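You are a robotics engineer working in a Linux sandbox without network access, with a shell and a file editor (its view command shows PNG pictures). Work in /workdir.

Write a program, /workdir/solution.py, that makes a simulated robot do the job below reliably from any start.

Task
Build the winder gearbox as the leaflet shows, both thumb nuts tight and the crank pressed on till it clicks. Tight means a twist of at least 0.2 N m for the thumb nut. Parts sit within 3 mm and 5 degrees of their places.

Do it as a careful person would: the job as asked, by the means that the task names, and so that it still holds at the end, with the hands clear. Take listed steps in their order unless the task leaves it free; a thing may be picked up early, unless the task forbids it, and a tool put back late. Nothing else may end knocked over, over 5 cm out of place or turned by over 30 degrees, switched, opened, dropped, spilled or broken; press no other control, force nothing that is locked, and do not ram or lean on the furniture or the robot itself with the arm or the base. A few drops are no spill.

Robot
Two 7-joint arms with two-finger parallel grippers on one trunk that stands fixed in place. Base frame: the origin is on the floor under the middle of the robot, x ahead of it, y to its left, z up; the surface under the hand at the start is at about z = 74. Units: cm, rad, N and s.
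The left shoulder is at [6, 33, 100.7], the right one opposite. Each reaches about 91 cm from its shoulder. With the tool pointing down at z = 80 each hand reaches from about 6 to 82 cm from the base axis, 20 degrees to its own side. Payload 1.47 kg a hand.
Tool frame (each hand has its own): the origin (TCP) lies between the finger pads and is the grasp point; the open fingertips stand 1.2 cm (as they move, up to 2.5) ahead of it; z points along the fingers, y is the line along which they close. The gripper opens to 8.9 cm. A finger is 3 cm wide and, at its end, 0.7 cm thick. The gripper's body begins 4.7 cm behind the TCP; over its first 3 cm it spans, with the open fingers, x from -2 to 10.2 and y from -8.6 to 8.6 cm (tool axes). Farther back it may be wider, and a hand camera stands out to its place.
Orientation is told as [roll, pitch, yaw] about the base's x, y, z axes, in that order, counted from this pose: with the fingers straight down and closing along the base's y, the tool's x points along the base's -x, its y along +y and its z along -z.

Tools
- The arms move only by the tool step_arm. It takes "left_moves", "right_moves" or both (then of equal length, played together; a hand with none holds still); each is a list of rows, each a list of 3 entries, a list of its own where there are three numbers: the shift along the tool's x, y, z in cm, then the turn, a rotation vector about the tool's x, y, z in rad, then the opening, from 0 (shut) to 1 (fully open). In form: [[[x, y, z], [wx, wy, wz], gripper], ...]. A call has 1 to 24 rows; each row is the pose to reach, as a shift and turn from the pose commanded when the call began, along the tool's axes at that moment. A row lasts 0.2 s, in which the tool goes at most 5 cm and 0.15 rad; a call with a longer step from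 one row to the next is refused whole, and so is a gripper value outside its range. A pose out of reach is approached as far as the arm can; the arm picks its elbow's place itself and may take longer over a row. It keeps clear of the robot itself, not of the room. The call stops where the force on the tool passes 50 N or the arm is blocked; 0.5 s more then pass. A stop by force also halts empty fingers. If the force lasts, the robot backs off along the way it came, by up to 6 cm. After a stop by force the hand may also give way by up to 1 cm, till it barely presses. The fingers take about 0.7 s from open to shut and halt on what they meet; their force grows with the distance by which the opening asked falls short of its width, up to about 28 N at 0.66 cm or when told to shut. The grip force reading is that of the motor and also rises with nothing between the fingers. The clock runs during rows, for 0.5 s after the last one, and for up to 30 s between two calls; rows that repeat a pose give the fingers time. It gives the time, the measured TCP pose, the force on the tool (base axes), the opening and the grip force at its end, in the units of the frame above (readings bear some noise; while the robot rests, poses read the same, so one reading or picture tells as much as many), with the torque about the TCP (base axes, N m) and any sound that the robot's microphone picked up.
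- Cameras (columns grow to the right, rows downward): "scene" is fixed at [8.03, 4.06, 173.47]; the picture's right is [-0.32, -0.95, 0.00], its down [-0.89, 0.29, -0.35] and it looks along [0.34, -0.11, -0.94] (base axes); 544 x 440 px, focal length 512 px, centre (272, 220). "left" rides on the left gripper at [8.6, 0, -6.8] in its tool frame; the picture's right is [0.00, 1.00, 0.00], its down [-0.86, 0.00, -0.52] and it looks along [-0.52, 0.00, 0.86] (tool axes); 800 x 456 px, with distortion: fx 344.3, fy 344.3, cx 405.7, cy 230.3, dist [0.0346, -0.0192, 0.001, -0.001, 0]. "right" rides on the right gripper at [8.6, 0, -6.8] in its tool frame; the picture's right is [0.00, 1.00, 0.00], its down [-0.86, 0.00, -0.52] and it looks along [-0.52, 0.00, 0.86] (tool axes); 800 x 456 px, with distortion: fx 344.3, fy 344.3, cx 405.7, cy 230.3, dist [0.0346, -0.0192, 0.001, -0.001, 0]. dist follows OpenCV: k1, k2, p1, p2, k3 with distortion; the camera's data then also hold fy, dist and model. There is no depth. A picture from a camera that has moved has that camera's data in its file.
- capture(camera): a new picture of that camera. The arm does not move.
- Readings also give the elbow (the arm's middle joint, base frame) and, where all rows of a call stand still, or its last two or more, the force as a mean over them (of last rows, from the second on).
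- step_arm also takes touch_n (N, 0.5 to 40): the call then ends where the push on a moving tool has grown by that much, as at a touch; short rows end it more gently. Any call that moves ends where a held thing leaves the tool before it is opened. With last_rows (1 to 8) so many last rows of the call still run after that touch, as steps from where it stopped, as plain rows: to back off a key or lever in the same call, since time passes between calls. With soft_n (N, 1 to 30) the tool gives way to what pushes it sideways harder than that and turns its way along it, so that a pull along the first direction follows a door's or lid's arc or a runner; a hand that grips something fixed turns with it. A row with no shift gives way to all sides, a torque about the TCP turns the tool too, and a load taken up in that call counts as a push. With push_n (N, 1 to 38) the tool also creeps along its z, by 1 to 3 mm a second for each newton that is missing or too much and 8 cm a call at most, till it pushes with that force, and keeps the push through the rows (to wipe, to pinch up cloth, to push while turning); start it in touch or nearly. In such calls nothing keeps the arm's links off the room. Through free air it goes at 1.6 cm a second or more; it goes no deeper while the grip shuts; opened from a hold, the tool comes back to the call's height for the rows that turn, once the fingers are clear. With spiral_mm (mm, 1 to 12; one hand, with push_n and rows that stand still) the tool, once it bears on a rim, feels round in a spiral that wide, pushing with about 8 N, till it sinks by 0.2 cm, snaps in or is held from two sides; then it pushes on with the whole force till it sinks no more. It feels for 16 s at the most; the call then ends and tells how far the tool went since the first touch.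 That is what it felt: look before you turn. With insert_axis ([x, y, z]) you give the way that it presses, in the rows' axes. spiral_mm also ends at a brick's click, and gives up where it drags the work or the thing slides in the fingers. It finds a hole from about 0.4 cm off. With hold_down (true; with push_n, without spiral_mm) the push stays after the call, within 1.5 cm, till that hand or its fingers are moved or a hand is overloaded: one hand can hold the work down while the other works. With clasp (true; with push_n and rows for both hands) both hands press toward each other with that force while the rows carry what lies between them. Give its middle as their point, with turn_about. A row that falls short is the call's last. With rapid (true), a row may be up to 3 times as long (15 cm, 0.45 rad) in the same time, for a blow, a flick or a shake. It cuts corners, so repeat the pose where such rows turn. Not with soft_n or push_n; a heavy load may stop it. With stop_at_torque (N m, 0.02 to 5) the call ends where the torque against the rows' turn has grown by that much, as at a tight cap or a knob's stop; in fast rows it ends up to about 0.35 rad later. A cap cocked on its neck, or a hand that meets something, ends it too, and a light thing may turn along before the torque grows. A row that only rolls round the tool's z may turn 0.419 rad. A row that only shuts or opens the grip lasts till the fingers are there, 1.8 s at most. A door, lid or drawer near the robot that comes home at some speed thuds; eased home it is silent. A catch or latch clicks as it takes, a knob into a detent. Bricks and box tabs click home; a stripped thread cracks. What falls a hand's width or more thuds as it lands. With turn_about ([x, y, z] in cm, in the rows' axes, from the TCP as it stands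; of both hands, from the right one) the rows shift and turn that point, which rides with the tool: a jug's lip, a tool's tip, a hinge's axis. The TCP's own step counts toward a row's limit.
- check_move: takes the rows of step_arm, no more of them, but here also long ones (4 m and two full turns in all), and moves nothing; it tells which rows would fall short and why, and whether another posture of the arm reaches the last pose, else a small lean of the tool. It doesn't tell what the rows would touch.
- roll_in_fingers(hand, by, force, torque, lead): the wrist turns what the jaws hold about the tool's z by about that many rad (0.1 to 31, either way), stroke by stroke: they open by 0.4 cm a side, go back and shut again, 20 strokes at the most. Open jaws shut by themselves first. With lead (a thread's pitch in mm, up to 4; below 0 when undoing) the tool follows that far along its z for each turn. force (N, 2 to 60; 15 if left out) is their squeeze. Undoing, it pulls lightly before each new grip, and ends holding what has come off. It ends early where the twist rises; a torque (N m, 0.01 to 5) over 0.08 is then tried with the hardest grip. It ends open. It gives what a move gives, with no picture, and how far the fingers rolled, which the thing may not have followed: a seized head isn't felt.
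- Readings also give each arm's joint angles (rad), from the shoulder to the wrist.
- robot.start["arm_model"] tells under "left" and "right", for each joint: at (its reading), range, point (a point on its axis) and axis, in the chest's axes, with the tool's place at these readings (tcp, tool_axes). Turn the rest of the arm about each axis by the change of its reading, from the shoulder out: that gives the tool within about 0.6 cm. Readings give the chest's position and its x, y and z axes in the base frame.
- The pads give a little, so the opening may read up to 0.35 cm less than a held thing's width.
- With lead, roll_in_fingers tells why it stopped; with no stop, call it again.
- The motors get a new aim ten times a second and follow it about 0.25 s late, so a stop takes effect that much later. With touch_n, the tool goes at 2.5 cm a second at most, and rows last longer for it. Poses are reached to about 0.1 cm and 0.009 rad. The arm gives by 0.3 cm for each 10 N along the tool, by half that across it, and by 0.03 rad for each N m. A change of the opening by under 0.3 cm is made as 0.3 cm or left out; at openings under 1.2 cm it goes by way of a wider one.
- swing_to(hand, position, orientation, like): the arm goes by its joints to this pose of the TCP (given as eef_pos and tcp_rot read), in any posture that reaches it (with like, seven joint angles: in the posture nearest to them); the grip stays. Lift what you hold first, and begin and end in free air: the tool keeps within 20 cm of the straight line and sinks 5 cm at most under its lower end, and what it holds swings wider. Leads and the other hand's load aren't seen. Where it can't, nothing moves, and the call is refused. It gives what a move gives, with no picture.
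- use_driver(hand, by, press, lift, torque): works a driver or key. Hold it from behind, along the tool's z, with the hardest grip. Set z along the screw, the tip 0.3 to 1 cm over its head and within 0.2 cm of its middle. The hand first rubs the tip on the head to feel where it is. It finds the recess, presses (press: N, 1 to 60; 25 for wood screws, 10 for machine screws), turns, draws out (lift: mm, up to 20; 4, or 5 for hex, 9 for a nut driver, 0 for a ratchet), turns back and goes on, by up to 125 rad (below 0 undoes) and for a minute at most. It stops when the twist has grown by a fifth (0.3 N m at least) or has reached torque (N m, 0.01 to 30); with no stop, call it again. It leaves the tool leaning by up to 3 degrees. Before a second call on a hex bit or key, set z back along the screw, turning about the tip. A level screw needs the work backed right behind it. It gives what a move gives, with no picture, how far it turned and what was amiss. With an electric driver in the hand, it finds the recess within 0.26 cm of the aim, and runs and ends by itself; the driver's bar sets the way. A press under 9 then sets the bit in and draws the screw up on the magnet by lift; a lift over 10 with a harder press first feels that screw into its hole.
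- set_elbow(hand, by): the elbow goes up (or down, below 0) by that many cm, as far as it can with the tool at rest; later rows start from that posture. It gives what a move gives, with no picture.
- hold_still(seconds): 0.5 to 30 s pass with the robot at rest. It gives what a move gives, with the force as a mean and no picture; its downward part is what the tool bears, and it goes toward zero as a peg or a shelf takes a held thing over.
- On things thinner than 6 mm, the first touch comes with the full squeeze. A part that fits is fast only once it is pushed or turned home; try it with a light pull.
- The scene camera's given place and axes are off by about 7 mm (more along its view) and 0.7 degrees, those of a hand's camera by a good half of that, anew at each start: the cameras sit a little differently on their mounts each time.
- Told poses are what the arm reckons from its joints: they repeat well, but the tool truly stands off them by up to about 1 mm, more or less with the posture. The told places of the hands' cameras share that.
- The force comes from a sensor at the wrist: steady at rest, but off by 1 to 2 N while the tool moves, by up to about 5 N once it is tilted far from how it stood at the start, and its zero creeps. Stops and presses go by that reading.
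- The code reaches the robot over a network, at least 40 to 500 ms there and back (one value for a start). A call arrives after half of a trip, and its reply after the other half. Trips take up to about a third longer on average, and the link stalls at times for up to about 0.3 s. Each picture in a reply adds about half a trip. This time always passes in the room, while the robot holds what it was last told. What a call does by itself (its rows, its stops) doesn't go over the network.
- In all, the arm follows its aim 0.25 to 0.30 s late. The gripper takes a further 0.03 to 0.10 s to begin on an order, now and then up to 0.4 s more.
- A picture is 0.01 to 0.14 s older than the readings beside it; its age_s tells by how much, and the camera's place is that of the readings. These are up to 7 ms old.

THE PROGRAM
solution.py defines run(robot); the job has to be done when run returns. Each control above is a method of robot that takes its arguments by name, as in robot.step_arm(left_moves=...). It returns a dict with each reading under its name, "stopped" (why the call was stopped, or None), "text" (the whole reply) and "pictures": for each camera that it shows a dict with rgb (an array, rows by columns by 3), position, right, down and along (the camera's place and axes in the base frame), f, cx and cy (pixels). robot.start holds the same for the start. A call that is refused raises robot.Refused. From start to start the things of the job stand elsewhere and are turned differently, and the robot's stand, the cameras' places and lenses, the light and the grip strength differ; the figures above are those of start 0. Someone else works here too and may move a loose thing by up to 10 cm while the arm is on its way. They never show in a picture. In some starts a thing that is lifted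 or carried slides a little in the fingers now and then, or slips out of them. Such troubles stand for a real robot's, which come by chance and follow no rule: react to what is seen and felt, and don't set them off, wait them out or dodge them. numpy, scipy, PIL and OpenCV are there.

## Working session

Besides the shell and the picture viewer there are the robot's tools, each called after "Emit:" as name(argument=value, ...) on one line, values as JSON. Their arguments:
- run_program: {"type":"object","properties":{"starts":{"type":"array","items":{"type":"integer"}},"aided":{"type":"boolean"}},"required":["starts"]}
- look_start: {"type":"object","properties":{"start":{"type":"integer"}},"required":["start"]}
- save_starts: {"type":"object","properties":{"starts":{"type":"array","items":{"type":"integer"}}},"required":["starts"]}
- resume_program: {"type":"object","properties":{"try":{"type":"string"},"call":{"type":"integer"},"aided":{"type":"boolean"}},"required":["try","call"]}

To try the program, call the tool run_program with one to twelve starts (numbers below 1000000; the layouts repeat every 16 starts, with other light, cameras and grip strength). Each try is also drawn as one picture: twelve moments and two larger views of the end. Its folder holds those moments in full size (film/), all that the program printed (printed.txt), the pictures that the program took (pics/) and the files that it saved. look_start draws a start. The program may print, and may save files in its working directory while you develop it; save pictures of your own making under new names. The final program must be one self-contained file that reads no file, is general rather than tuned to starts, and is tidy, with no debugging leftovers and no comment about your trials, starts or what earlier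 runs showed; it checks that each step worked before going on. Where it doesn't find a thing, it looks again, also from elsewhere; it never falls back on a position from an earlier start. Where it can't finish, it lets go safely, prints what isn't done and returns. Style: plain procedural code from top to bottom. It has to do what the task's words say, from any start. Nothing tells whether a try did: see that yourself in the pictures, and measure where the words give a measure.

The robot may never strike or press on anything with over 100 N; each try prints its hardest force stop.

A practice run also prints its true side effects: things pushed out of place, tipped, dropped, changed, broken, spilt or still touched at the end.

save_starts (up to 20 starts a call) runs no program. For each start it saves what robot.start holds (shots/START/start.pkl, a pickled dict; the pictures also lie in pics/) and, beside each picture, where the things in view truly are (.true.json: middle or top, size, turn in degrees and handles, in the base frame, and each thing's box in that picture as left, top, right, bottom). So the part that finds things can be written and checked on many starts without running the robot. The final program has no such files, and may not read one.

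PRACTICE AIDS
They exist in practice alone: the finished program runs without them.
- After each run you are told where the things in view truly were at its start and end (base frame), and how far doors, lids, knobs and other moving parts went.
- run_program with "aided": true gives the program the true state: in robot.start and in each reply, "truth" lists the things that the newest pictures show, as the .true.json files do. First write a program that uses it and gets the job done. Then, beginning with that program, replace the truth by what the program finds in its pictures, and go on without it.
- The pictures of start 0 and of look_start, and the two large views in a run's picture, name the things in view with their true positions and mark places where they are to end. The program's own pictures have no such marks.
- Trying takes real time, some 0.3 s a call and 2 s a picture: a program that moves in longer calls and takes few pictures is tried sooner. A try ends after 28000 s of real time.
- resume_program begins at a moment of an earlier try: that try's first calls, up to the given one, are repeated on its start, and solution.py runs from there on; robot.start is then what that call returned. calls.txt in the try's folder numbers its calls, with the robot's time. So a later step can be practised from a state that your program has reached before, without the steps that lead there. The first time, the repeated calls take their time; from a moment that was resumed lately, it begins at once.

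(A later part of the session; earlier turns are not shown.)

```bash
cd /workdir && ls -la . src work runs && wc -l src/*.py && cat src/10_geometry.py src/20_shapes.py
```

```text
.:
total 96
drwxr-xr-x  8 agent agent  4096 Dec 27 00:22 .
drwxr-xr-x 22 root  root   4096 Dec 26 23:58 ..
drwxr-xr-x  2 agent agent  4096 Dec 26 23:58 pics
drwxr-xr-x 21 agent agent  4096 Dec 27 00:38 runs
drwxr-xr-x 18 agent agent  4096 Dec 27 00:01 shots
-rw-r--r--  1 agent agent 64214 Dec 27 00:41 solution.py
drwxr-xr-x  2 agent agent  4096 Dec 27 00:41 src
drwxr-xr-x  3 agent agent  4096 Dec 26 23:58 start0
drwxr-xr-x  2 agent agent  4096 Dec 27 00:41 work

runs:
total 84
drwxr-xr-x 21 agent agent 4096 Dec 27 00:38 .
drwxr-xr-x  8 agent agent 4096 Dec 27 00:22 ..
drwxr-xr-x  4 agent agent 4096 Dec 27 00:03 002_start0
drwxr-xr-x  4 agent agent 4096 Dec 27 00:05 003_start0
drwxr-xr-x  4 agent agent 4096 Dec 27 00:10 004_start0
drwxr-xr-x  4 agent agent 4096 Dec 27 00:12 005_start0
drwxr-xr-x  4 agent agent 4096 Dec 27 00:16 006_start0
drwxr-xr-x  4 agent agent 4096 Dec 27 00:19 007_start0
drwxr-xr-x  4 agent agent 4096 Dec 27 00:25 008_start0
drwxr-xr-x  4 agent agent 4096 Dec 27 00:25 008_start1
drwxr-xr-x  4 agent agent 4096 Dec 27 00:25 008_start2
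drwxr-xr-x  4 agent agent 4096 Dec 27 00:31 009_start16
drwxr-xr-x  4 agent agent 4096 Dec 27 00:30 009_start18
drwxr-xr-x  4 agent agent 4096 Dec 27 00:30 009_start20
drwxr-xr-x  4 agent agent 4096 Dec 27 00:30 009_start21
drwxr-xr-x  4 agent agent 4096 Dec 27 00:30 009_start22
drwxr-xr-x  4 agent agent 4096 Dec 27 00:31 009_start26
drwxr-xr-x  4 agent agent 4096 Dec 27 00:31 009_start27
drwxr-xr-x  4 agent agent 4096 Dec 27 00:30 009_start29
drwxr-xr-x  4 agent agent 4096 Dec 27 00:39 010_start0
drwxr-xr-x  4 agent agent 4096 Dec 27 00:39 010_start22

src:
total 88
drwxr-xr-x 2 agent agent  4096 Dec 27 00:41 .
drwxr-xr-x 8 agent agent  4096 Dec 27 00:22 ..
-rw-r--r-- 1 agent agent  2255 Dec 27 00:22 10_geometry.py
-rw-r--r-- 1 agent agent  4265 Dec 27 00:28 20_shapes.py
-rw-r--r-- 1 agent agent 11237 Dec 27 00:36 30_views.py
-rw-r--r-- 1 agent agent  8230 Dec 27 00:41 35_finding.py
-rw-r--r-- 1 agent agent  3967 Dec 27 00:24 40_arm.py
-rw-r--r-- 1 agent agent  3885 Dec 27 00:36 45_room.py
-rw-r--r-- 1 agent agent  6338 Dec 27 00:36 50_moves.py
-rw-r--r-- 1 agent agent  7310 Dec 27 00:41 55_survey.py
-rw-r--r-- 1 agent agent  8599 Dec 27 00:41 60_fetching.py
-rw-r--r-- 1 agent agent  4503 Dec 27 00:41 70_fitting.py

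work:
total 25884
drwxr-xr-x 2 agent agent    4096 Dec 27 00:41 .
drwxr-xr-x 8 agent agent    4096 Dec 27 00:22 ..
-rw-r--r-- 1 agent agent    1305 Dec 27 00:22 a.py
-rw-r--r-- 1 agent agent     176 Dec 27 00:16 c_left0.npy
-rw-r--r-- 1 agent agent     176 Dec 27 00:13 c_right0.npy
-rw-r--r-- 1 agent agent    3237 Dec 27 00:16 cal_l.py
-rw-r--r-- 1 agent agent    3239 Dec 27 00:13 cal_off.py
-rw-r--r-- 1 agent agent    2648 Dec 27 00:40 dev.py
-rw-r--r-- 1 agent agent    1413 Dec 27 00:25 e1.py
-rw-r--r-- 1 agent agent     811 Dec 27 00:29 e2.py
-rw-r--r-- 1 agent agent     856 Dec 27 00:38 e3.py
-rw-r--r-- 1 agent agent    1076 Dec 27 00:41 e4.py
-rw-r--r-- 1 agent agent     560 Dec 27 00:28 fake.py
-rw-r--r-- 1 agent agent 1587286 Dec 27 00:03 leaf0.png
-rw-r--r-- 1 agent agent 1641212 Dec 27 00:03 leaf1.png
-rw-r--r-- 1 agent agent 1745165 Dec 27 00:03 leaf2.png
-rw-r--r-- 1 agent agent 1715190 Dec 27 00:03 leaf3.png
-rw-r--r-- 1 agent agent 1717484 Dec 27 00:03 leaf4.png
-rw-r--r-- 1 agent agent 1525183 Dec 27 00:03 leaf5.png
-rw-r--r-- 1 agent agent 1481011 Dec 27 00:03 leaf6.png
-rw-r--r-- 1 agent agent    1783 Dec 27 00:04 lib0.py
-rw-r--r-- 1 agent agent    3221 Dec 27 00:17 lib1.py
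-rw-r--r-- 1 agent agent 1963759 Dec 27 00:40 m.png
-rw-r--r-- 1 agent agent 1064278 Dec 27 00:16 m2.png
-rw-r--r-- 1 agent agent    1367 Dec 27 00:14 meas.py
-rw-r--r-- 1 agent agent     738 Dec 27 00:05 mont.py
-rw-r--r-- 1 agent agent 2822413 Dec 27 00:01 sc0.png
-rw-r--r-- 1 agent agent 3113747 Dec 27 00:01 sc1.png
-rw-r--r-- 1 agent agent 3000658 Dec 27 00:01 sc2.png
-rw-r--r-- 1 agent agent 3023893 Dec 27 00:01 sc3.png
-rw-r--r-- 1 agent agent    2549 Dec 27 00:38 wrap.py
   89 src/10_geometry.py
   93 src/20_shapes.py
  220 src/30_views.py
  152 src/35_finding.py
   75 src/40_arm.py
   77 src/45_room.py
  147 src/50_moves.py
  137 src/55_survey.py
  168 src/60_fetching.py
   88 src/70_fitting.py
 1246 total
"""Builds the winder gearbox: bearings, gears, spacers, plate, thumb nuts and crank."""
import cv2
import numpy as np
from scipy.optimize import least_squares
from scipy.spatial import cKDTree
from scipy.spatial.transform import Rotation

# ---------------------------------------------------------------------------------------------
# Frames (4 x 4 matrices; cm and rad)
# ---------------------------------------------------------------------------------------------

UP = np.array([0.0, 0.0, 1.0])
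FINGERS_DOWN = np.diag([-1.0, 1.0, -1.0])


def unit(v):
    return np.asarray(v, float) / max(np.linalg.norm(v), 1e-9)


def wrap(angle):
    return (angle + np.pi) % (2 * np.pi) - np.pi


def cross(a, b):
    return np.array([a[1] * b[2] - a[2] * b[1], a[2] * b[0] - a[0] * b[2], a[0] * b[1] - a[1] * b[0]])


def turn(rotvec):
    return cv2.Rodrigues(np.asarray(rotvec, float))[0]


def rotvec_of(R):
    return Rotation.from_matrix(R).as_rotvec()


def turn_between(a, b):
    """The shortest rotation that takes the unit vector a to the unit vector b."""
    axis = cross(a, b)
    if np.linalg.norm(axis) < 1e-9 and a @ b < 0:
        return turn(np.pi * unit(cross(a, [0.6, 0.8, 0.1])))
    return turn(unit(axis) * np.arctan2(np.linalg.norm(axis), a @ b))


def angle_between(a, b):
    return np.arctan2(np.linalg.norm(cross(a, b)), a @ b)


def heading(v):
    return np.arctan2(v[1], v[0])


def level(angle):
    return np.array([np.cos(angle), np.sin(angle), 0.0])


def frame(place=(0, 0, 0), axes=None):
    T = np.eye(4)
    T[:3, 3] = place
    if axes is not None:
        T[:3, :3] = axes
    return T


def inverse(T):
    return frame(-T[:3, :3].T @ T[:3, 3], T[:3, :3].T)


def apply(T, points):
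    return np.asarray(points, float) @ T[:3, :3].T + T[:3, 3]


def shifted(T, by):
    return frame(T[:3, 3] + by, T[:3, :3])


def turned(T, R, pivot):
    return frame(pivot + R @ (T[:3, 3] - pivot), R @ T[:3, :3])


def tool_axes(yaw, lean=(0, 0, 0)):
    """Fingers down and turned by yaw, then leaned by a level rotation vector."""
    return turn(lean) @ turn(UP * yaw) @ FINGERS_DOWN


def yaw_and_lean(axes):
    lean = turn_between(UP, -axes[:, 2])
    return heading((lean.T @ axes @ FINGERS_DOWN)[:, 0]), rotvec_of(lean)


# ---------------------------------------------------------------------------------------------
# The parts. Each has its origin in the middle of its underside and its axis along z.
# ---------------------------------------------------------------------------------------------

TABLE_Z = 74.0
SEAT_PITCH, STUD_PITCH = 3.63, 8.26
SOLE_TOP, BLOCK_TOP, STUD_TOP = 1.0, 1.9, 7.5
DOT_SIDE, DOT_TOP = -3.33, 1.03
GEARS = ("spool pinion", "double gear", "crank gear")


def circle(radius, z, x=0.0, y=0.0, count=32):
    a = np.arange(count) * 2 * np.pi / count
    return np.c_[x + radius * np.cos(a), y + radius * np.sin(a), np.full(count, z)]


def drum(radius, z0, z1, x=0.0, bevel=0.0):
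    rings = [circle(radius, z0 + bevel, x), circle(radius, z1 - bevel, x)]
    if bevel:
        rings += [circle(radius - bevel, z0, x), circle(radius - bevel, z1, x)]
    return np.vstack(rings)


def slab(length, width, corner, z0, z1):
    return np.vstack([circle(corner, z, sx * (length / 2 - corner), sy * (width / 2 - corner), 20)
                      for z in (z0, z1) for sx in (-1, 1) for sy in (-1, 1)])


def wheel(count, tip, z0, z1):
    """A disc and its teeth, which run to a ridge at both ends."""
    root = tip - 0.45
    tooth = [(r, side * half, z) for r, half in ((root - 0.05, 0.19), (tip - 0.2, 0.15), (tip, 0.08))
             for side in (-1, 1) for z in (z0 + 0.15, z1 - 0.15)]
    tooth += [(r, 0.0, z) for r in (root, tip) for z in (z0, z1)]
    return [drum(root, z0, z1)] + [np.array(tooth) @ turn(UP * 2 * np.pi * k / count).T for k in range(count)]


def shaft(length):
    return [drum(0.485, 0, length, bevel=0.1), drum(0.7, 0.9, 4.55)]


# Convex pieces whose union is the part.
PIECES = {
    "bearing": [drum(1.3, 0, 0.8)],
    "thumb nut": [drum(1.33, 0, 1.2)],
    "spacer": [drum(0.8, 0, 4.0)],
    "spool pinion": shaft(6.05) + wheel(12, 1.38, 1.2, 2.2),
    "double gear": shaft(6.05) + wheel(24, 2.6, 1.2, 2.2) + wheel(12, 1.38, 2.1, 3.6),
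    "crank gear": shaft(7.9) + wheel(24, 2.6, 2.45, 3.45),
    "plate": [slab(18.8, 4.4, 1.0, 0, 0.9)],
    "crank": [drum(1.0, 0, 1.2), np.vstack([drum(1.0, 1.2, 2.1), drum(0.8, 1.2, 2.1, 4.2)]),
              drum(0.72, 2.1, 4.6, 4.2, bevel=0.15)],
}
# The same with smooth wheels.
BULK = dict(PIECES, **{"spool pinion": shaft(6.05) + [drum(1.33, 1.2, 2.2)],
                       "double gear": shaft(6.05) + [drum(2.55, 1.2, 2.2), drum(1.33, 2.2, 3.6)],
                       "crank gear": shaft(7.9) + [drum(2.55, 2.45, 3.45)]})
COLOUR = {"bearing": "red", "thumb nut": "brass", "spacer": "white", "spool pinion": "yellow",
          "double gear": "teal", "crank gear": "orange", "plate": "purple", "crank": "orange"}
TEETH = {"spool pinion": 12, "double gear": 12, "crank gear": 24}

# The base's x runs from its CRANK end to its SPOOL end, its coloured dots lie toward -y.
SOLE = slab(22.0, 9.0, 0.5, 0, SOLE_TOP)
BLOCK = slab(18.8, 4.4, 1.0, SOLE_TOP, BLOCK_TOP)
STUDS = [drum(0.42, BLOCK_TOP, STUD_TOP, side * STUD_PITCH) for side in (-1, 1)]
DOTS = {"orange": -SEAT_PITCH, "teal": 0.0, "yellow": SEAT_PITCH}


def fingertip(width):
    """How far the fingertips stand ahead of the TCP at this opening."""
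    return np.sqrt(5.5 ** 2 - (width / 2 - 0.93) ** 2) - 2.98


def gripper_boxes(width):
    """The gripper as boxes (lowest corner, highest corner) in the tool frame, fingers first."""
    tip, y = fingertip(width), width / 2
    half = [((-1.5, y, tip - 4.1), (1.5, y + 0.7, tip)),
            ((-0.8, y, tip - 4.2), (0.8, y + 1.3, tip - 1.0)),
            ((-1.5, y + 0.1, -5.0), (1.5, y + 1.8, tip - 4.0)),
            ((-0.8, y + 1.0, -7.0), (0.8, y + 3.4, tip - 5.0)),
            ((-0.8, y + 2.0, -8.5), (0.8, min(y + 5.1, 8.7), tip - 6.2))]
    mirrored = [((lo[0], -hi[1], lo[2]), (hi[0], -lo[1], hi[2])) for lo, hi in half]
    body = [((-2.6, -5.2, -8.0), (2.6, 5.2, -4.7)), ((-3.9, -5.2, -17.0), (3.9, 5.2, -8.0)),
            ((-5.9, -1.8, -12.4), (-3.0, 1.8, -8.0)), ((7.0, -1.4, -10.2), (10.6, 1.4, -6.4)),
            ((3.0, -0.6, -13.0), (8.0, 0.6, -9.0))]
    return np.array(half + mirrored + body, float)


def box_corners(boxes):
    pick = np.array([(i, j, k) for i in (0, 1) for j in (0, 1) for k in (0, 1)])
    return boxes[:, pick, np.arange(3)]
```

```bash
cd /workdir && cat src/30_views.py src/35_finding.py
```

```text
# ---------------------------------------------------------------------------------------------
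# Pictures, and fitting a shape's outline to their edges
# ---------------------------------------------------------------------------------------------

# Middle and half width of the hue (degrees), and the least saturation.
HUES = {"red": (0, 15, 0.28), "orange": (24, 12, 0.30), "brass": (42, 13, 0.38), "yellow": (48, 14, 0.36),
        "teal": (186, 20, 0.22), "purple": (260, 32, 0.22)}


def make_view(picture, correction, balance, tool, width):
    told = frame(picture["position"],
                 Rotation.from_matrix(np.array([picture[k] for k in ("right", "down", "along")]).T).as_matrix())
    rgb = cv2.GaussianBlur(picture["rgb"].astype(np.float32) / 255, (0, 0), 0.6) * np.float32(balance)
    lens = np.array([[picture["f"], 0, picture["cx"]], [0, picture.get("fy", picture["f"]), picture["cy"]], [0, 0, 1]])
    return {"told": told, "pose": told @ correction, "rgb": rgb, "lens": lens,
            "dist": np.array(picture.get("dist", np.zeros(5)), float), "tool": tool, "width": width, "maps": {}}


def white_balance(views):
    """The gains that make the brightest things in the views, paper for the most part, a light grey."""
    colours = np.vstack([view["rgb"][::4, ::4].reshape(-1, 3) for view in views])
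    lightness = colours.min(1)
    return [0.76, 0.75, 0.735] / np.median(colours[lightness >= np.percentile(lightness, 93)], 0)


def project(view, points):
    X = (np.asarray(points, float) - view["pose"][:3, 3]) @ view["pose"][:3, :3]
    depth = np.maximum(X[..., 2], 0.5)
    x, y = X[..., 0] / depth, X[..., 1] / depth
    k1, k2, p1, p2, k3 = view["dist"]
    r2 = np.minimum(x * x + y * y, 2.2)
    gain = 1 + r2 * (k1 + r2 * (k2 + r2 * k3))
    K = view["lens"]
    return np.stack([(x * gain + 2 * p1 * x * y + p2 * (r2 + 2 * x * x)) * K[0, 0] + K[0, 2],
                     (y * gain + p1 * (r2 + 2 * y * y) + 2 * p2 * x * y) * K[1, 1] + K[1, 2]], -1)


def rays(view, pixels):
    x = cv2.undistortPoints(np.array(pixels, float).reshape(-1, 1, 2), view["lens"], view["dist"]).reshape(-1, 2)
    return np.c_[x, np.ones(len(x))] @ view["pose"][:3, :3].T


def on_plane(view, pixels, z):
    eye, d = view["pose"][:3, 3], rays(view, pixels)
    return eye + d * (z - eye[2]) / np.minimum(d[:, 2:], -1e-3)


def in_picture(view, pixels, margin=0):
    rows, columns = view["rgb"].shape[:2]
    return ((pixels[..., 0] >= margin) & (pixels[..., 0] <= columns - 1 - margin)
            & (pixels[..., 1] >= margin) & (pixels[..., 1] <= rows - 1 - margin))


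def sample(image, pixels):
    grid = np.asarray(pixels, np.float32).reshape(len(pixels), -1, 2)
    values = cv2.remap(image, grid[..., 0], grid[..., 1], cv2.INTER_LINEAR, borderMode=cv2.BORDER_REPLICATE)
    return values.reshape(pixels.shape[:-1] + image.shape[2:])


def ramp(x, low, high):
    return np.clip((x - low) / (high - low), 0, 1)


def colour_map(view, colour):
    """How well each pixel matches a colour, from 0 to 1."""
    maps = view["maps"]
    if "hsv" not in maps:
        maps["hsv"] = cv2.split(cv2.cvtColor(view["rgb"], cv2.COLOR_RGB2HSV))
    if colour not in maps:
        hue, saturation, value = maps["hsv"]
        if colour in HUES:
            middle, half, least = HUES[colour]
            off = np.abs((hue - middle + 180) % 360 - 180)
            maps[colour] = (ramp(off, half + 4, half - 4) * ramp(saturation, 0.6 * least, 1.4 * least)
                            * ramp(value, 0.03, 0.08))
        elif colour == "green":
            r, g, b = cv2.split(view["rgb"] + 0.02)
            maps[colour] = ramp(np.log(g / np.maximum(r, b)), 0.04, 0.14)
        elif colour == "bright":
            maps[colour] = np.log(view["rgb"].mean(2) + 0.04)
        elif colour == "dark":
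            maps[colour] = -colour_map(view, "bright")
        elif colour == "white":
            maps[colour] = 0.6 * np.log(view["rgb"].min(2) + 0.04) - 0.5 * colour_map(view, "green")
    return maps[colour]


def draw_pieces(mask, view, T, pieces, origin=(0, 0), scale=1.0):
    for piece in pieces:
        pixels = (project(view, apply(T, piece)) - origin) * scale
        hull = cv2.convexHull(np.clip(pixels * 16, -1e6, 1e6).astype(np.int32))
        cv2.fillConvexPoly(mask, hull, 1, cv2.LINE_8, 4)
    return mask


def hidden_mask(view, blockers=()):
    """The pixels behind the hand's own fingers or behind other shapes, given as (pose, pieces)."""
    if "fingers" not in view["maps"]:
        view["maps"]["fingers"] = draw_pieces(np.zeros(view["rgb"].shape[:2], np.uint8), view, view["tool"],
                                              box_corners(gripper_boxes(view["width"])[:11]))
    mask = view["maps"]["fingers"].copy()
    for T, pieces in blockers:
        draw_pieces(mask, view, T, pieces)
    return cv2.dilate(mask, np.ones((5, 5), np.uint8))


def silhouette(view, T, pieces, covered_by=(), spacing=2.5):
    """Points of the pieces (in their own frame) on their outline in the picture, with outward normals."""
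    starts, ends = [], []
    for piece in pieces:
        hull = cv2.convexHull(project(view, apply(T, piece)).astype(np.float32), returnPoints=False).ravel()
        starts.append(piece[hull])
        ends.append(piece[np.roll(hull, -1)])
    starts, ends = np.vstack(starts), np.vstack(ends)
    a, b = project(view, apply(T, starts)), project(view, apply(T, ends))
    length = np.linalg.norm(b - a, axis=1) + 1e-9
    passed = np.cumsum(length)
    marks = np.arange(spacing / 2, passed[-1], max(spacing, passed[-1] / 3000))
    edge = np.searchsorted(passed, marks)
    points = ends[edge] + (starts - ends)[edge] * ((passed[edge] - marks) / length[edge])[:, None]
    normals = ((b - a) / length[:, None])[edge][:, ::-1] * [1, -1]
    if len(pieces) + len(covered_by) > 1:
        pixels = project(view, apply(T, points))
        low = np.clip(pixels.min(0) - 4, -50, 900)
        size = ((np.clip(pixels.max(0) + 4, low + 1, 950) - low) * 3).astype(int) + 1
        mask = draw_pieces(np.zeros(size[::-1], np.uint8), view, T, list(pieces) + list(covered_by), low, 3)
        free = np.ones(len(points), bool)
        for out in (0.6, 2.0):
            at = np.clip(np.round((pixels + normals * out - low) * 3).astype(int), 0, size - 1)
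            free &= mask[at[:, 1], at[:, 0]] == 0
        points, normals = points[free], normals[free]
    return points, normals


def ring_edge(view, T, radius, z, x=0.0, y=0.0, inward=False):
    points, normals = silhouette(view, T, [circle(radius, z, x, y, 64)], spacing=2.0)
    return points, -normals if inward else normals


def outline(view, kind, T):
    """The edges that a shape shows, as (points, normals, the colour on their inner side)."""
    if kind == "base":
        return ([ring_edge(view, T, 0.49, DOT_TOP, x, DOT_SIDE) + (colour,) for colour, x in DOTS.items()]
                + [silhouette(view, T, [BLOCK], STUDS, 8.0) + ("dark",)])
    height = PIECES[kind][0][:, 2].max()
    face = height if apply(inverse(T), view["pose"][:3, 3])[2] > height / 2 else 0.0
    if kind == "bearing":
        return [ring_edge(view, T, 1.08, face) + ("red",), ring_edge(view, T, 0.67, face, inward=True) + ("red",)]
    if kind == "thumb nut":
        return [ring_edge(view, T, 1.3, face) + ("bright",), ring_edge(view, T, 0.41, face, inward=True) + ("bright",)]
    if kind == "spacer":
        return [silhouette(view, T, PIECES[kind]) + ("white",), ring_edge(view, T, 0.43, face, inward=True) + ("bright",)]
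    if kind == "crank":
        hub, arm, handle = PIECES[kind]
        return [silhouette(view, T, [hub, arm], [handle]) + ("orange",),
                silhouette(view, T, [handle], [hub, arm]) + ("dark",)]
    return [silhouette(view, T, PIECES[kind], spacing=6.0 if kind == "plate" else 2.0) + (COLOUR[kind],)]


def find_edges(view, pixels, normals, colour, reach):
    """Along each normal: the offset at which the colour ends, and whether it does end there."""
    steps = np.arange(-reach - 3, reach + 3.1, 0.5)
    line = pixels[:, None] + normals[:, None] * steps[:, None]
    profile = sample(colour_map(view, colour), line)
    drop = profile[:, 4:-8] - profile[:, 8:-4]
    best = np.argmax(drop * np.exp(-0.5 * (steps[6:-6] / reach) ** 2), 1)
    rows = np.arange(len(pixels))
    found = drop[rows, best] > (0.25 if colour in HUES else 0.10)
    window = sample(view["rgb"], line)[rows[:, None], best[:, None] + 6 + np.arange(-4, 5)]
    change = np.einsum("nkc,nc->nk", np.diff(window, axis=1), window[:, -1] - window[:, 0])
    weight = np.maximum(change, 0) ** 2 + 1e-12
    return steps[best + 6] + weight @ np.arange(-1.75, 2, 0.5) / weight.sum(1), found


def match_outline(view, kind, T, hidden, reach):
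    """The outline's visible points, their normals, the edge pixels found for them and which were found."""
    matches = [(np.zeros((0, 3)), np.zeros((0, 2)), np.zeros((0, 2)), np.zeros(0, bool))]
    for points, normals, colour in outline(view, kind, T):
        pixels = project(view, apply(T, points))
        seen = in_picture(view, pixels, 4)
        seen[seen] = hidden[pixels[seen, 1].astype(int), pixels[seen, 0].astype(int)] == 0
        if seen.any():
            offset, found = find_edges(view, pixels[seen], normals[seen], colour, reach)
            matches.append((points[seen], normals[seen], pixels[seen] + normals[seen] * offset[:, None], found))
    return [np.concatenate(column) for column in zip(*matches)]


def fit_pose(views, kind, T, doubt, reaches=(8, 4, 2, 2), axes=None, pivot=None, blockers=()):
    """Moves a shape onto its edges in the views. doubt: how far the pose may be off, as shifts along and
    turns about the axes. Returns the pose, the share of the outline that fits and its count of points."""
    axes = T[:3, :3] if axes is None else axes
    pivot = apply(T, PIECES[kind][0].mean(0) if kind in PIECES else np.zeros(3)) if pivot is None else pivot
    doubt = np.maximum(np.array(doubt, float), 1e-6)
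    hidden = [hidden_mask(view, blockers) for view in views]

    def moved(d):
        return shifted(turned(T, turn(axes @ d[3:]), pivot), axes @ d[:3])

    def misses(d, matches):
        pose = moved(d)
        return np.concatenate([((project(view, apply(pose, points)) - edges) * normals).sum(1)
                               for view, (points, normals, edges, _) in zip(views, matches)])

    d = np.zeros(6)
    for reach in reaches:
        matches = [match_outline(view, kind, moved(d), mask, reach) for view, mask in zip(views, hidden)]
        found = np.concatenate([m[3] for m in matches])
        if found.sum() < 8:
            return T, 0.0, len(found)
        miss = misses(d, matches)
        J = np.stack([misses(d + 1e-4 * e, matches) - miss for e in np.eye(6)], 1) / 1e-4
        step = np.zeros(6)
        for scale in (reach, reach / 2, reach / 4, reach / 4):
            weight = found / (1 + ((miss + J @ step) / max(scale, 0.5)) ** 2) ** 2
            step = -np.linalg.solve(J.T @ (J * weight[:, None]) + np.diag(doubt ** -2),
                                    J.T @ (weight * miss) + d / doubt ** 2)
        d = d + step
    return moved(d), np.mean(found & (np.abs(misses(d, matches)) < 1.0)), len(found)


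# ---------------------------------------------------------------------------------------------
# Finding the base and the parts in pictures
# ---------------------------------------------------------------------------------------------

# The tilts (degrees, about its x) in which each part can rest, and the area (cm2) that its colour covers.
RESTS = {"bearing": (0,), "thumb nut": (0,), "spacer": (0, 90), "spool pinion": (0, 103), "double gear": (0, 31, 118),
         "crank gear": (0, 50, 116), "plate": (0,), "crank": (90, -90)}
AREAS = {"bearing": (0.6, 4), "thumb nut": (2, 11), "spacer": (1.2, 11), "spool pinion": (3, 16), "double gear": (8, 34),
         "crank gear": (8, 36), "plate": (25, 130), "crank": (3, 16)}


def patch_map(view, colour):
    """Like colour_map; white counts where it stands out from its surroundings."""
    if colour != "white":
        return colour_map(view, colour)
    if "white patches" not in view["maps"]:
        size = int(3.2 * view["lens"][0, 0] / max(view["pose"][2, 3] - TABLE_Z - 4, 8)) | 1
        raised = cv2.morphologyEx(colour_map(view, colour), cv2.MORPH_TOPHAT, np.ones((size, size), np.uint8))
        view["maps"]["white patches"] = ramp(raised, 0.2, 0.5) * ramp(view["maps"]["hsv"][1], 0.36, 0.22)
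    return view["maps"]["white patches"]


def patches(view, colour, z, least, most):
    """The middles (pixels) of the patches of a colour that would cover such an area at height z."""
    mask = ((patch_map(view, colour) > 0.5) & (hidden_mask(view) == 0)).astype(np.uint8)
    _, _, stats, middles = cv2.connectedComponentsWithStats(cv2.morphologyEx(mask, cv2.MORPH_CLOSE, np.ones((3, 3), np.uint8)))
    if len(middles) < 2:
        return np.zeros((0, 2))
    d = rays(view, middles[1:])
    depth = (z - view["pose"][2, 3]) / np.minimum(d[:, 2], -1e-3)
    area = stats[1:, cv2.CC_STAT_AREA] * (depth / view["lens"][0, 0]) ** 2 / np.linalg.norm(d, axis=1)
    return middles[1:][(area > least) & (area < most) & (stats[1:, cv2.CC_STAT_AREA] >= 6)]


def spot_base(view):
    """The base's pose by its three coloured dots in one view, or None."""
    z = TABLE_Z + DOT_TOP
    dots = [patches(view, colour, z, 0.2, 1.3) for colour in DOTS]
    if min(map(len, dots)) == 0:
        return None
    first, middle, last = [on_plane(view, pixels, z) for pixels in dots]
    best, least = None, 0.55
    for a, b, c in [(a, b, c) for a in first for b in middle for c in last if np.linalg.norm(a - b) < 1.2 * SEAT_PITCH]:
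        if abs(np.linalg.norm(c - a) - 2 * SEAT_PITCH) < 0.5 and np.linalg.norm((a + c) / 2 - b) < 0.25:
            axes = turn(UP * heading(c - a))
            guess = frame(b - axes @ [0, DOT_SIDE, DOT_TOP], axes)
            T, share, count = fit_pose([view], "base", guess, (0.3, 0.3, 0.4, 0.01, 0.01, 0.03), (5, 3, 2))
            if share > least and count > 50:
                best, least = T, share
    return best


def calibrate(views):
    """How one hand's camera really sits on its mount, and the base's pose as that hand finds it."""
    sightings = [(view, T) for view, T in zip(views, map(spot_base, views)) if T is not None]
    if len(sightings) < 3:
        return None
    first, x = sightings[-1][1], np.zeros(9)
    doubt = np.array([0.5] * 3 + [0.006] * 3 + [2, 2, 0.1])

    def poses(x):
        return (frame(x[:3], turn(x[3:6])),
                frame((first[0, 3] + x[6], first[1, 3] + x[7], TABLE_Z), turn(UP * (heading(first[:, 0]) + x[8]))))

    def misses(x, matches):
        (correction, base), result = poses(x), [3 * x / doubt]
        for (view, _), (points, normals, edges, found) in zip(sightings, matches):
            pixels = project(dict(view, pose=view["told"] @ correction), apply(base, points))
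            result.append(((pixels - edges) * normals).sum(1)[found])
        return np.concatenate(result)

    matches = [match_outline(view, "base", T, hidden_mask(view), 2) for view, T in sightings]
    return poses(least_squares(misses, x, loss="soft_l1", x_scale=doubt, args=(matches,)).x)


def inner_points(kind):
    """Points of a part that show its colour from any side."""
    if kind in ("bearing", "thumb nut"):
        return circle(0.87, PIECES[kind][0][:, 2].max(), count=12)
    if kind == "spacer":
        return np.vstack([circle(0.62, 4.0, count=8)] + [circle(0.35, z, count=3) for z in (0.5, 1.5, 2.5, 3.2)])
    pieces = BULK[kind][:2] if kind == "crank" else BULK[kind]
    points = np.vstack([p - 0.25 * np.clip((p - p.mean(0)) / (np.ptp(p, axis=0) / 2), -1, 1) for p in pieces])
    return np.vstack([points[::7]] + [(p[::31] + p.mean(0)) / 2 for p in pieces])


def resting_poses(kind):
    """The ways in which a part can rest on the table, each with the middle of its colour over the origin."""
    poses = []
    for tilt in RESTS[kind]:
        for yaw in np.arange(24) * np.pi / 12 if tilt or kind in ("plate", "crank") else [0.0]:
            R = turn(UP * yaw) @ turn([np.radians(tilt), 0, 0])
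            middle = R @ inner_points(kind).mean(0)
            poses.append(frame((-middle[0], -middle[1], TABLE_Z - (np.vstack(BULK[kind]) @ R[2]).min()), R))
    return np.array(poses)


def middle_of(kind, T):
    return apply(T, inner_points(kind).mean(0))


def refine(views, kind, T, slack=1.0, blockers=()):
    """Fits a resting part closely, its teeth too. Returns its pose and the share of its outline that fits."""
    lean = 0.004 if T[2, 2] > 0.999 else 0.06
    axes = np.array([T[:3, 0], cross(UP, T[:3, 0]), UP]).T
    fits = []
    for phase in np.arange(0, 2 * np.pi / TEETH[kind] - 0.01, np.pi / 24) if kind in TEETH else [0.0]:
        guess = T @ frame(axes=turn(UP * phase))
        if T[2, 2] > 0.999 or kind == "crank":
            doubt = (slack, slack, 0.15, lean, lean, 0.2 if kind in GEARS + ("plate", "crank") else 0)
            fits.append(fit_pose(views, kind, guess, doubt, (8, 4, 2, 2), axes, middle_of(kind, T), blockers))
        else:
            doubt = (slack, slack, slack, 0.15, 0.15, 0.2 if kind in GEARS else 0)
            fits.append(fit_pose(views, kind, guess, doubt, (8, 4, 2, 2), None, middle_of(kind, T), blockers))
    return max(fits, key=lambda fit: fit[1])[:2]


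def find_parts(views, kind, most, allowed):
    """Up to so many parts of a kind, the likeliest first, as (pose, score). allowed(places) tells
    where one may be."""
    rests, inner = resting_poses(kind), inner_points(kind)
    heights = rests[:, 2, :3] @ inner.mean(0) + rests[:, 2, 3]
    guesses = [np.zeros((0, 4, 4))]
    for view in views:
        for pixel in patches(view, COLOUR[kind], heights.mean(), *AREAS[kind]):
            eye, d = view["pose"][:3, 3], rays(view, pixel)[0]
            places = eye + d * (heights[:, None] - eye[2]) / d[2]
            poses = rests.copy()
            poses[:, :2, 3] += places[:, :2]
            guesses.append(poses[allowed(places)])
    guesses = np.concatenate(guesses)
    if len(guesses) == 0:
        return []
    points = inner @ guesses[:, :3, :3].transpose(0, 2, 1) + guesses[:, None, :3, 3]
    hits, sights = [], []
    for view in views:
        pixels = project(view, points)
        near = 25 / np.maximum(np.linalg.norm(points.mean(1) - view["pose"][:3, 3], axis=1), 25)
        seen = near[:, None] * in_picture(view, pixels) * (sample(hidden_mask(view), pixels) == 0)
        hits.append((seen * sample(patch_map(view, COLOUR[kind]), pixels)).mean(1))
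        sights.append(seen.mean(1))
    score, middles, found = np.sum(hits, 0) / (np.sum(sights, 0) + 0.1), points.mean(1), []
    while score.max() > 0.3 and len(found) < most + 3:
        here = np.linalg.norm(middles - middles[score.argmax()], axis=1) < (6 if kind == "plate" else 2.2)
        best_views = [views[k] for k in np.argsort([-hit[score.argmax()] for hit in hits])[:4]]
        upright = guesses[:, 2, 2] > 0.999
        picks = {np.argmax(score * group) for group in (here & upright, here & ~upright) if (score * group).max() > 0.3}
        fits = [refine(best_views, kind, guesses[k]) + (score[k],) for k in picks]
        T, share, colour = max(fits, key=lambda fit: fit[1] * fit[2])
        found.append((T, np.sqrt(share * colour)))
        score[here] = 0
    return sorted(found, key=lambda fit: -fit[1])[:most]
```

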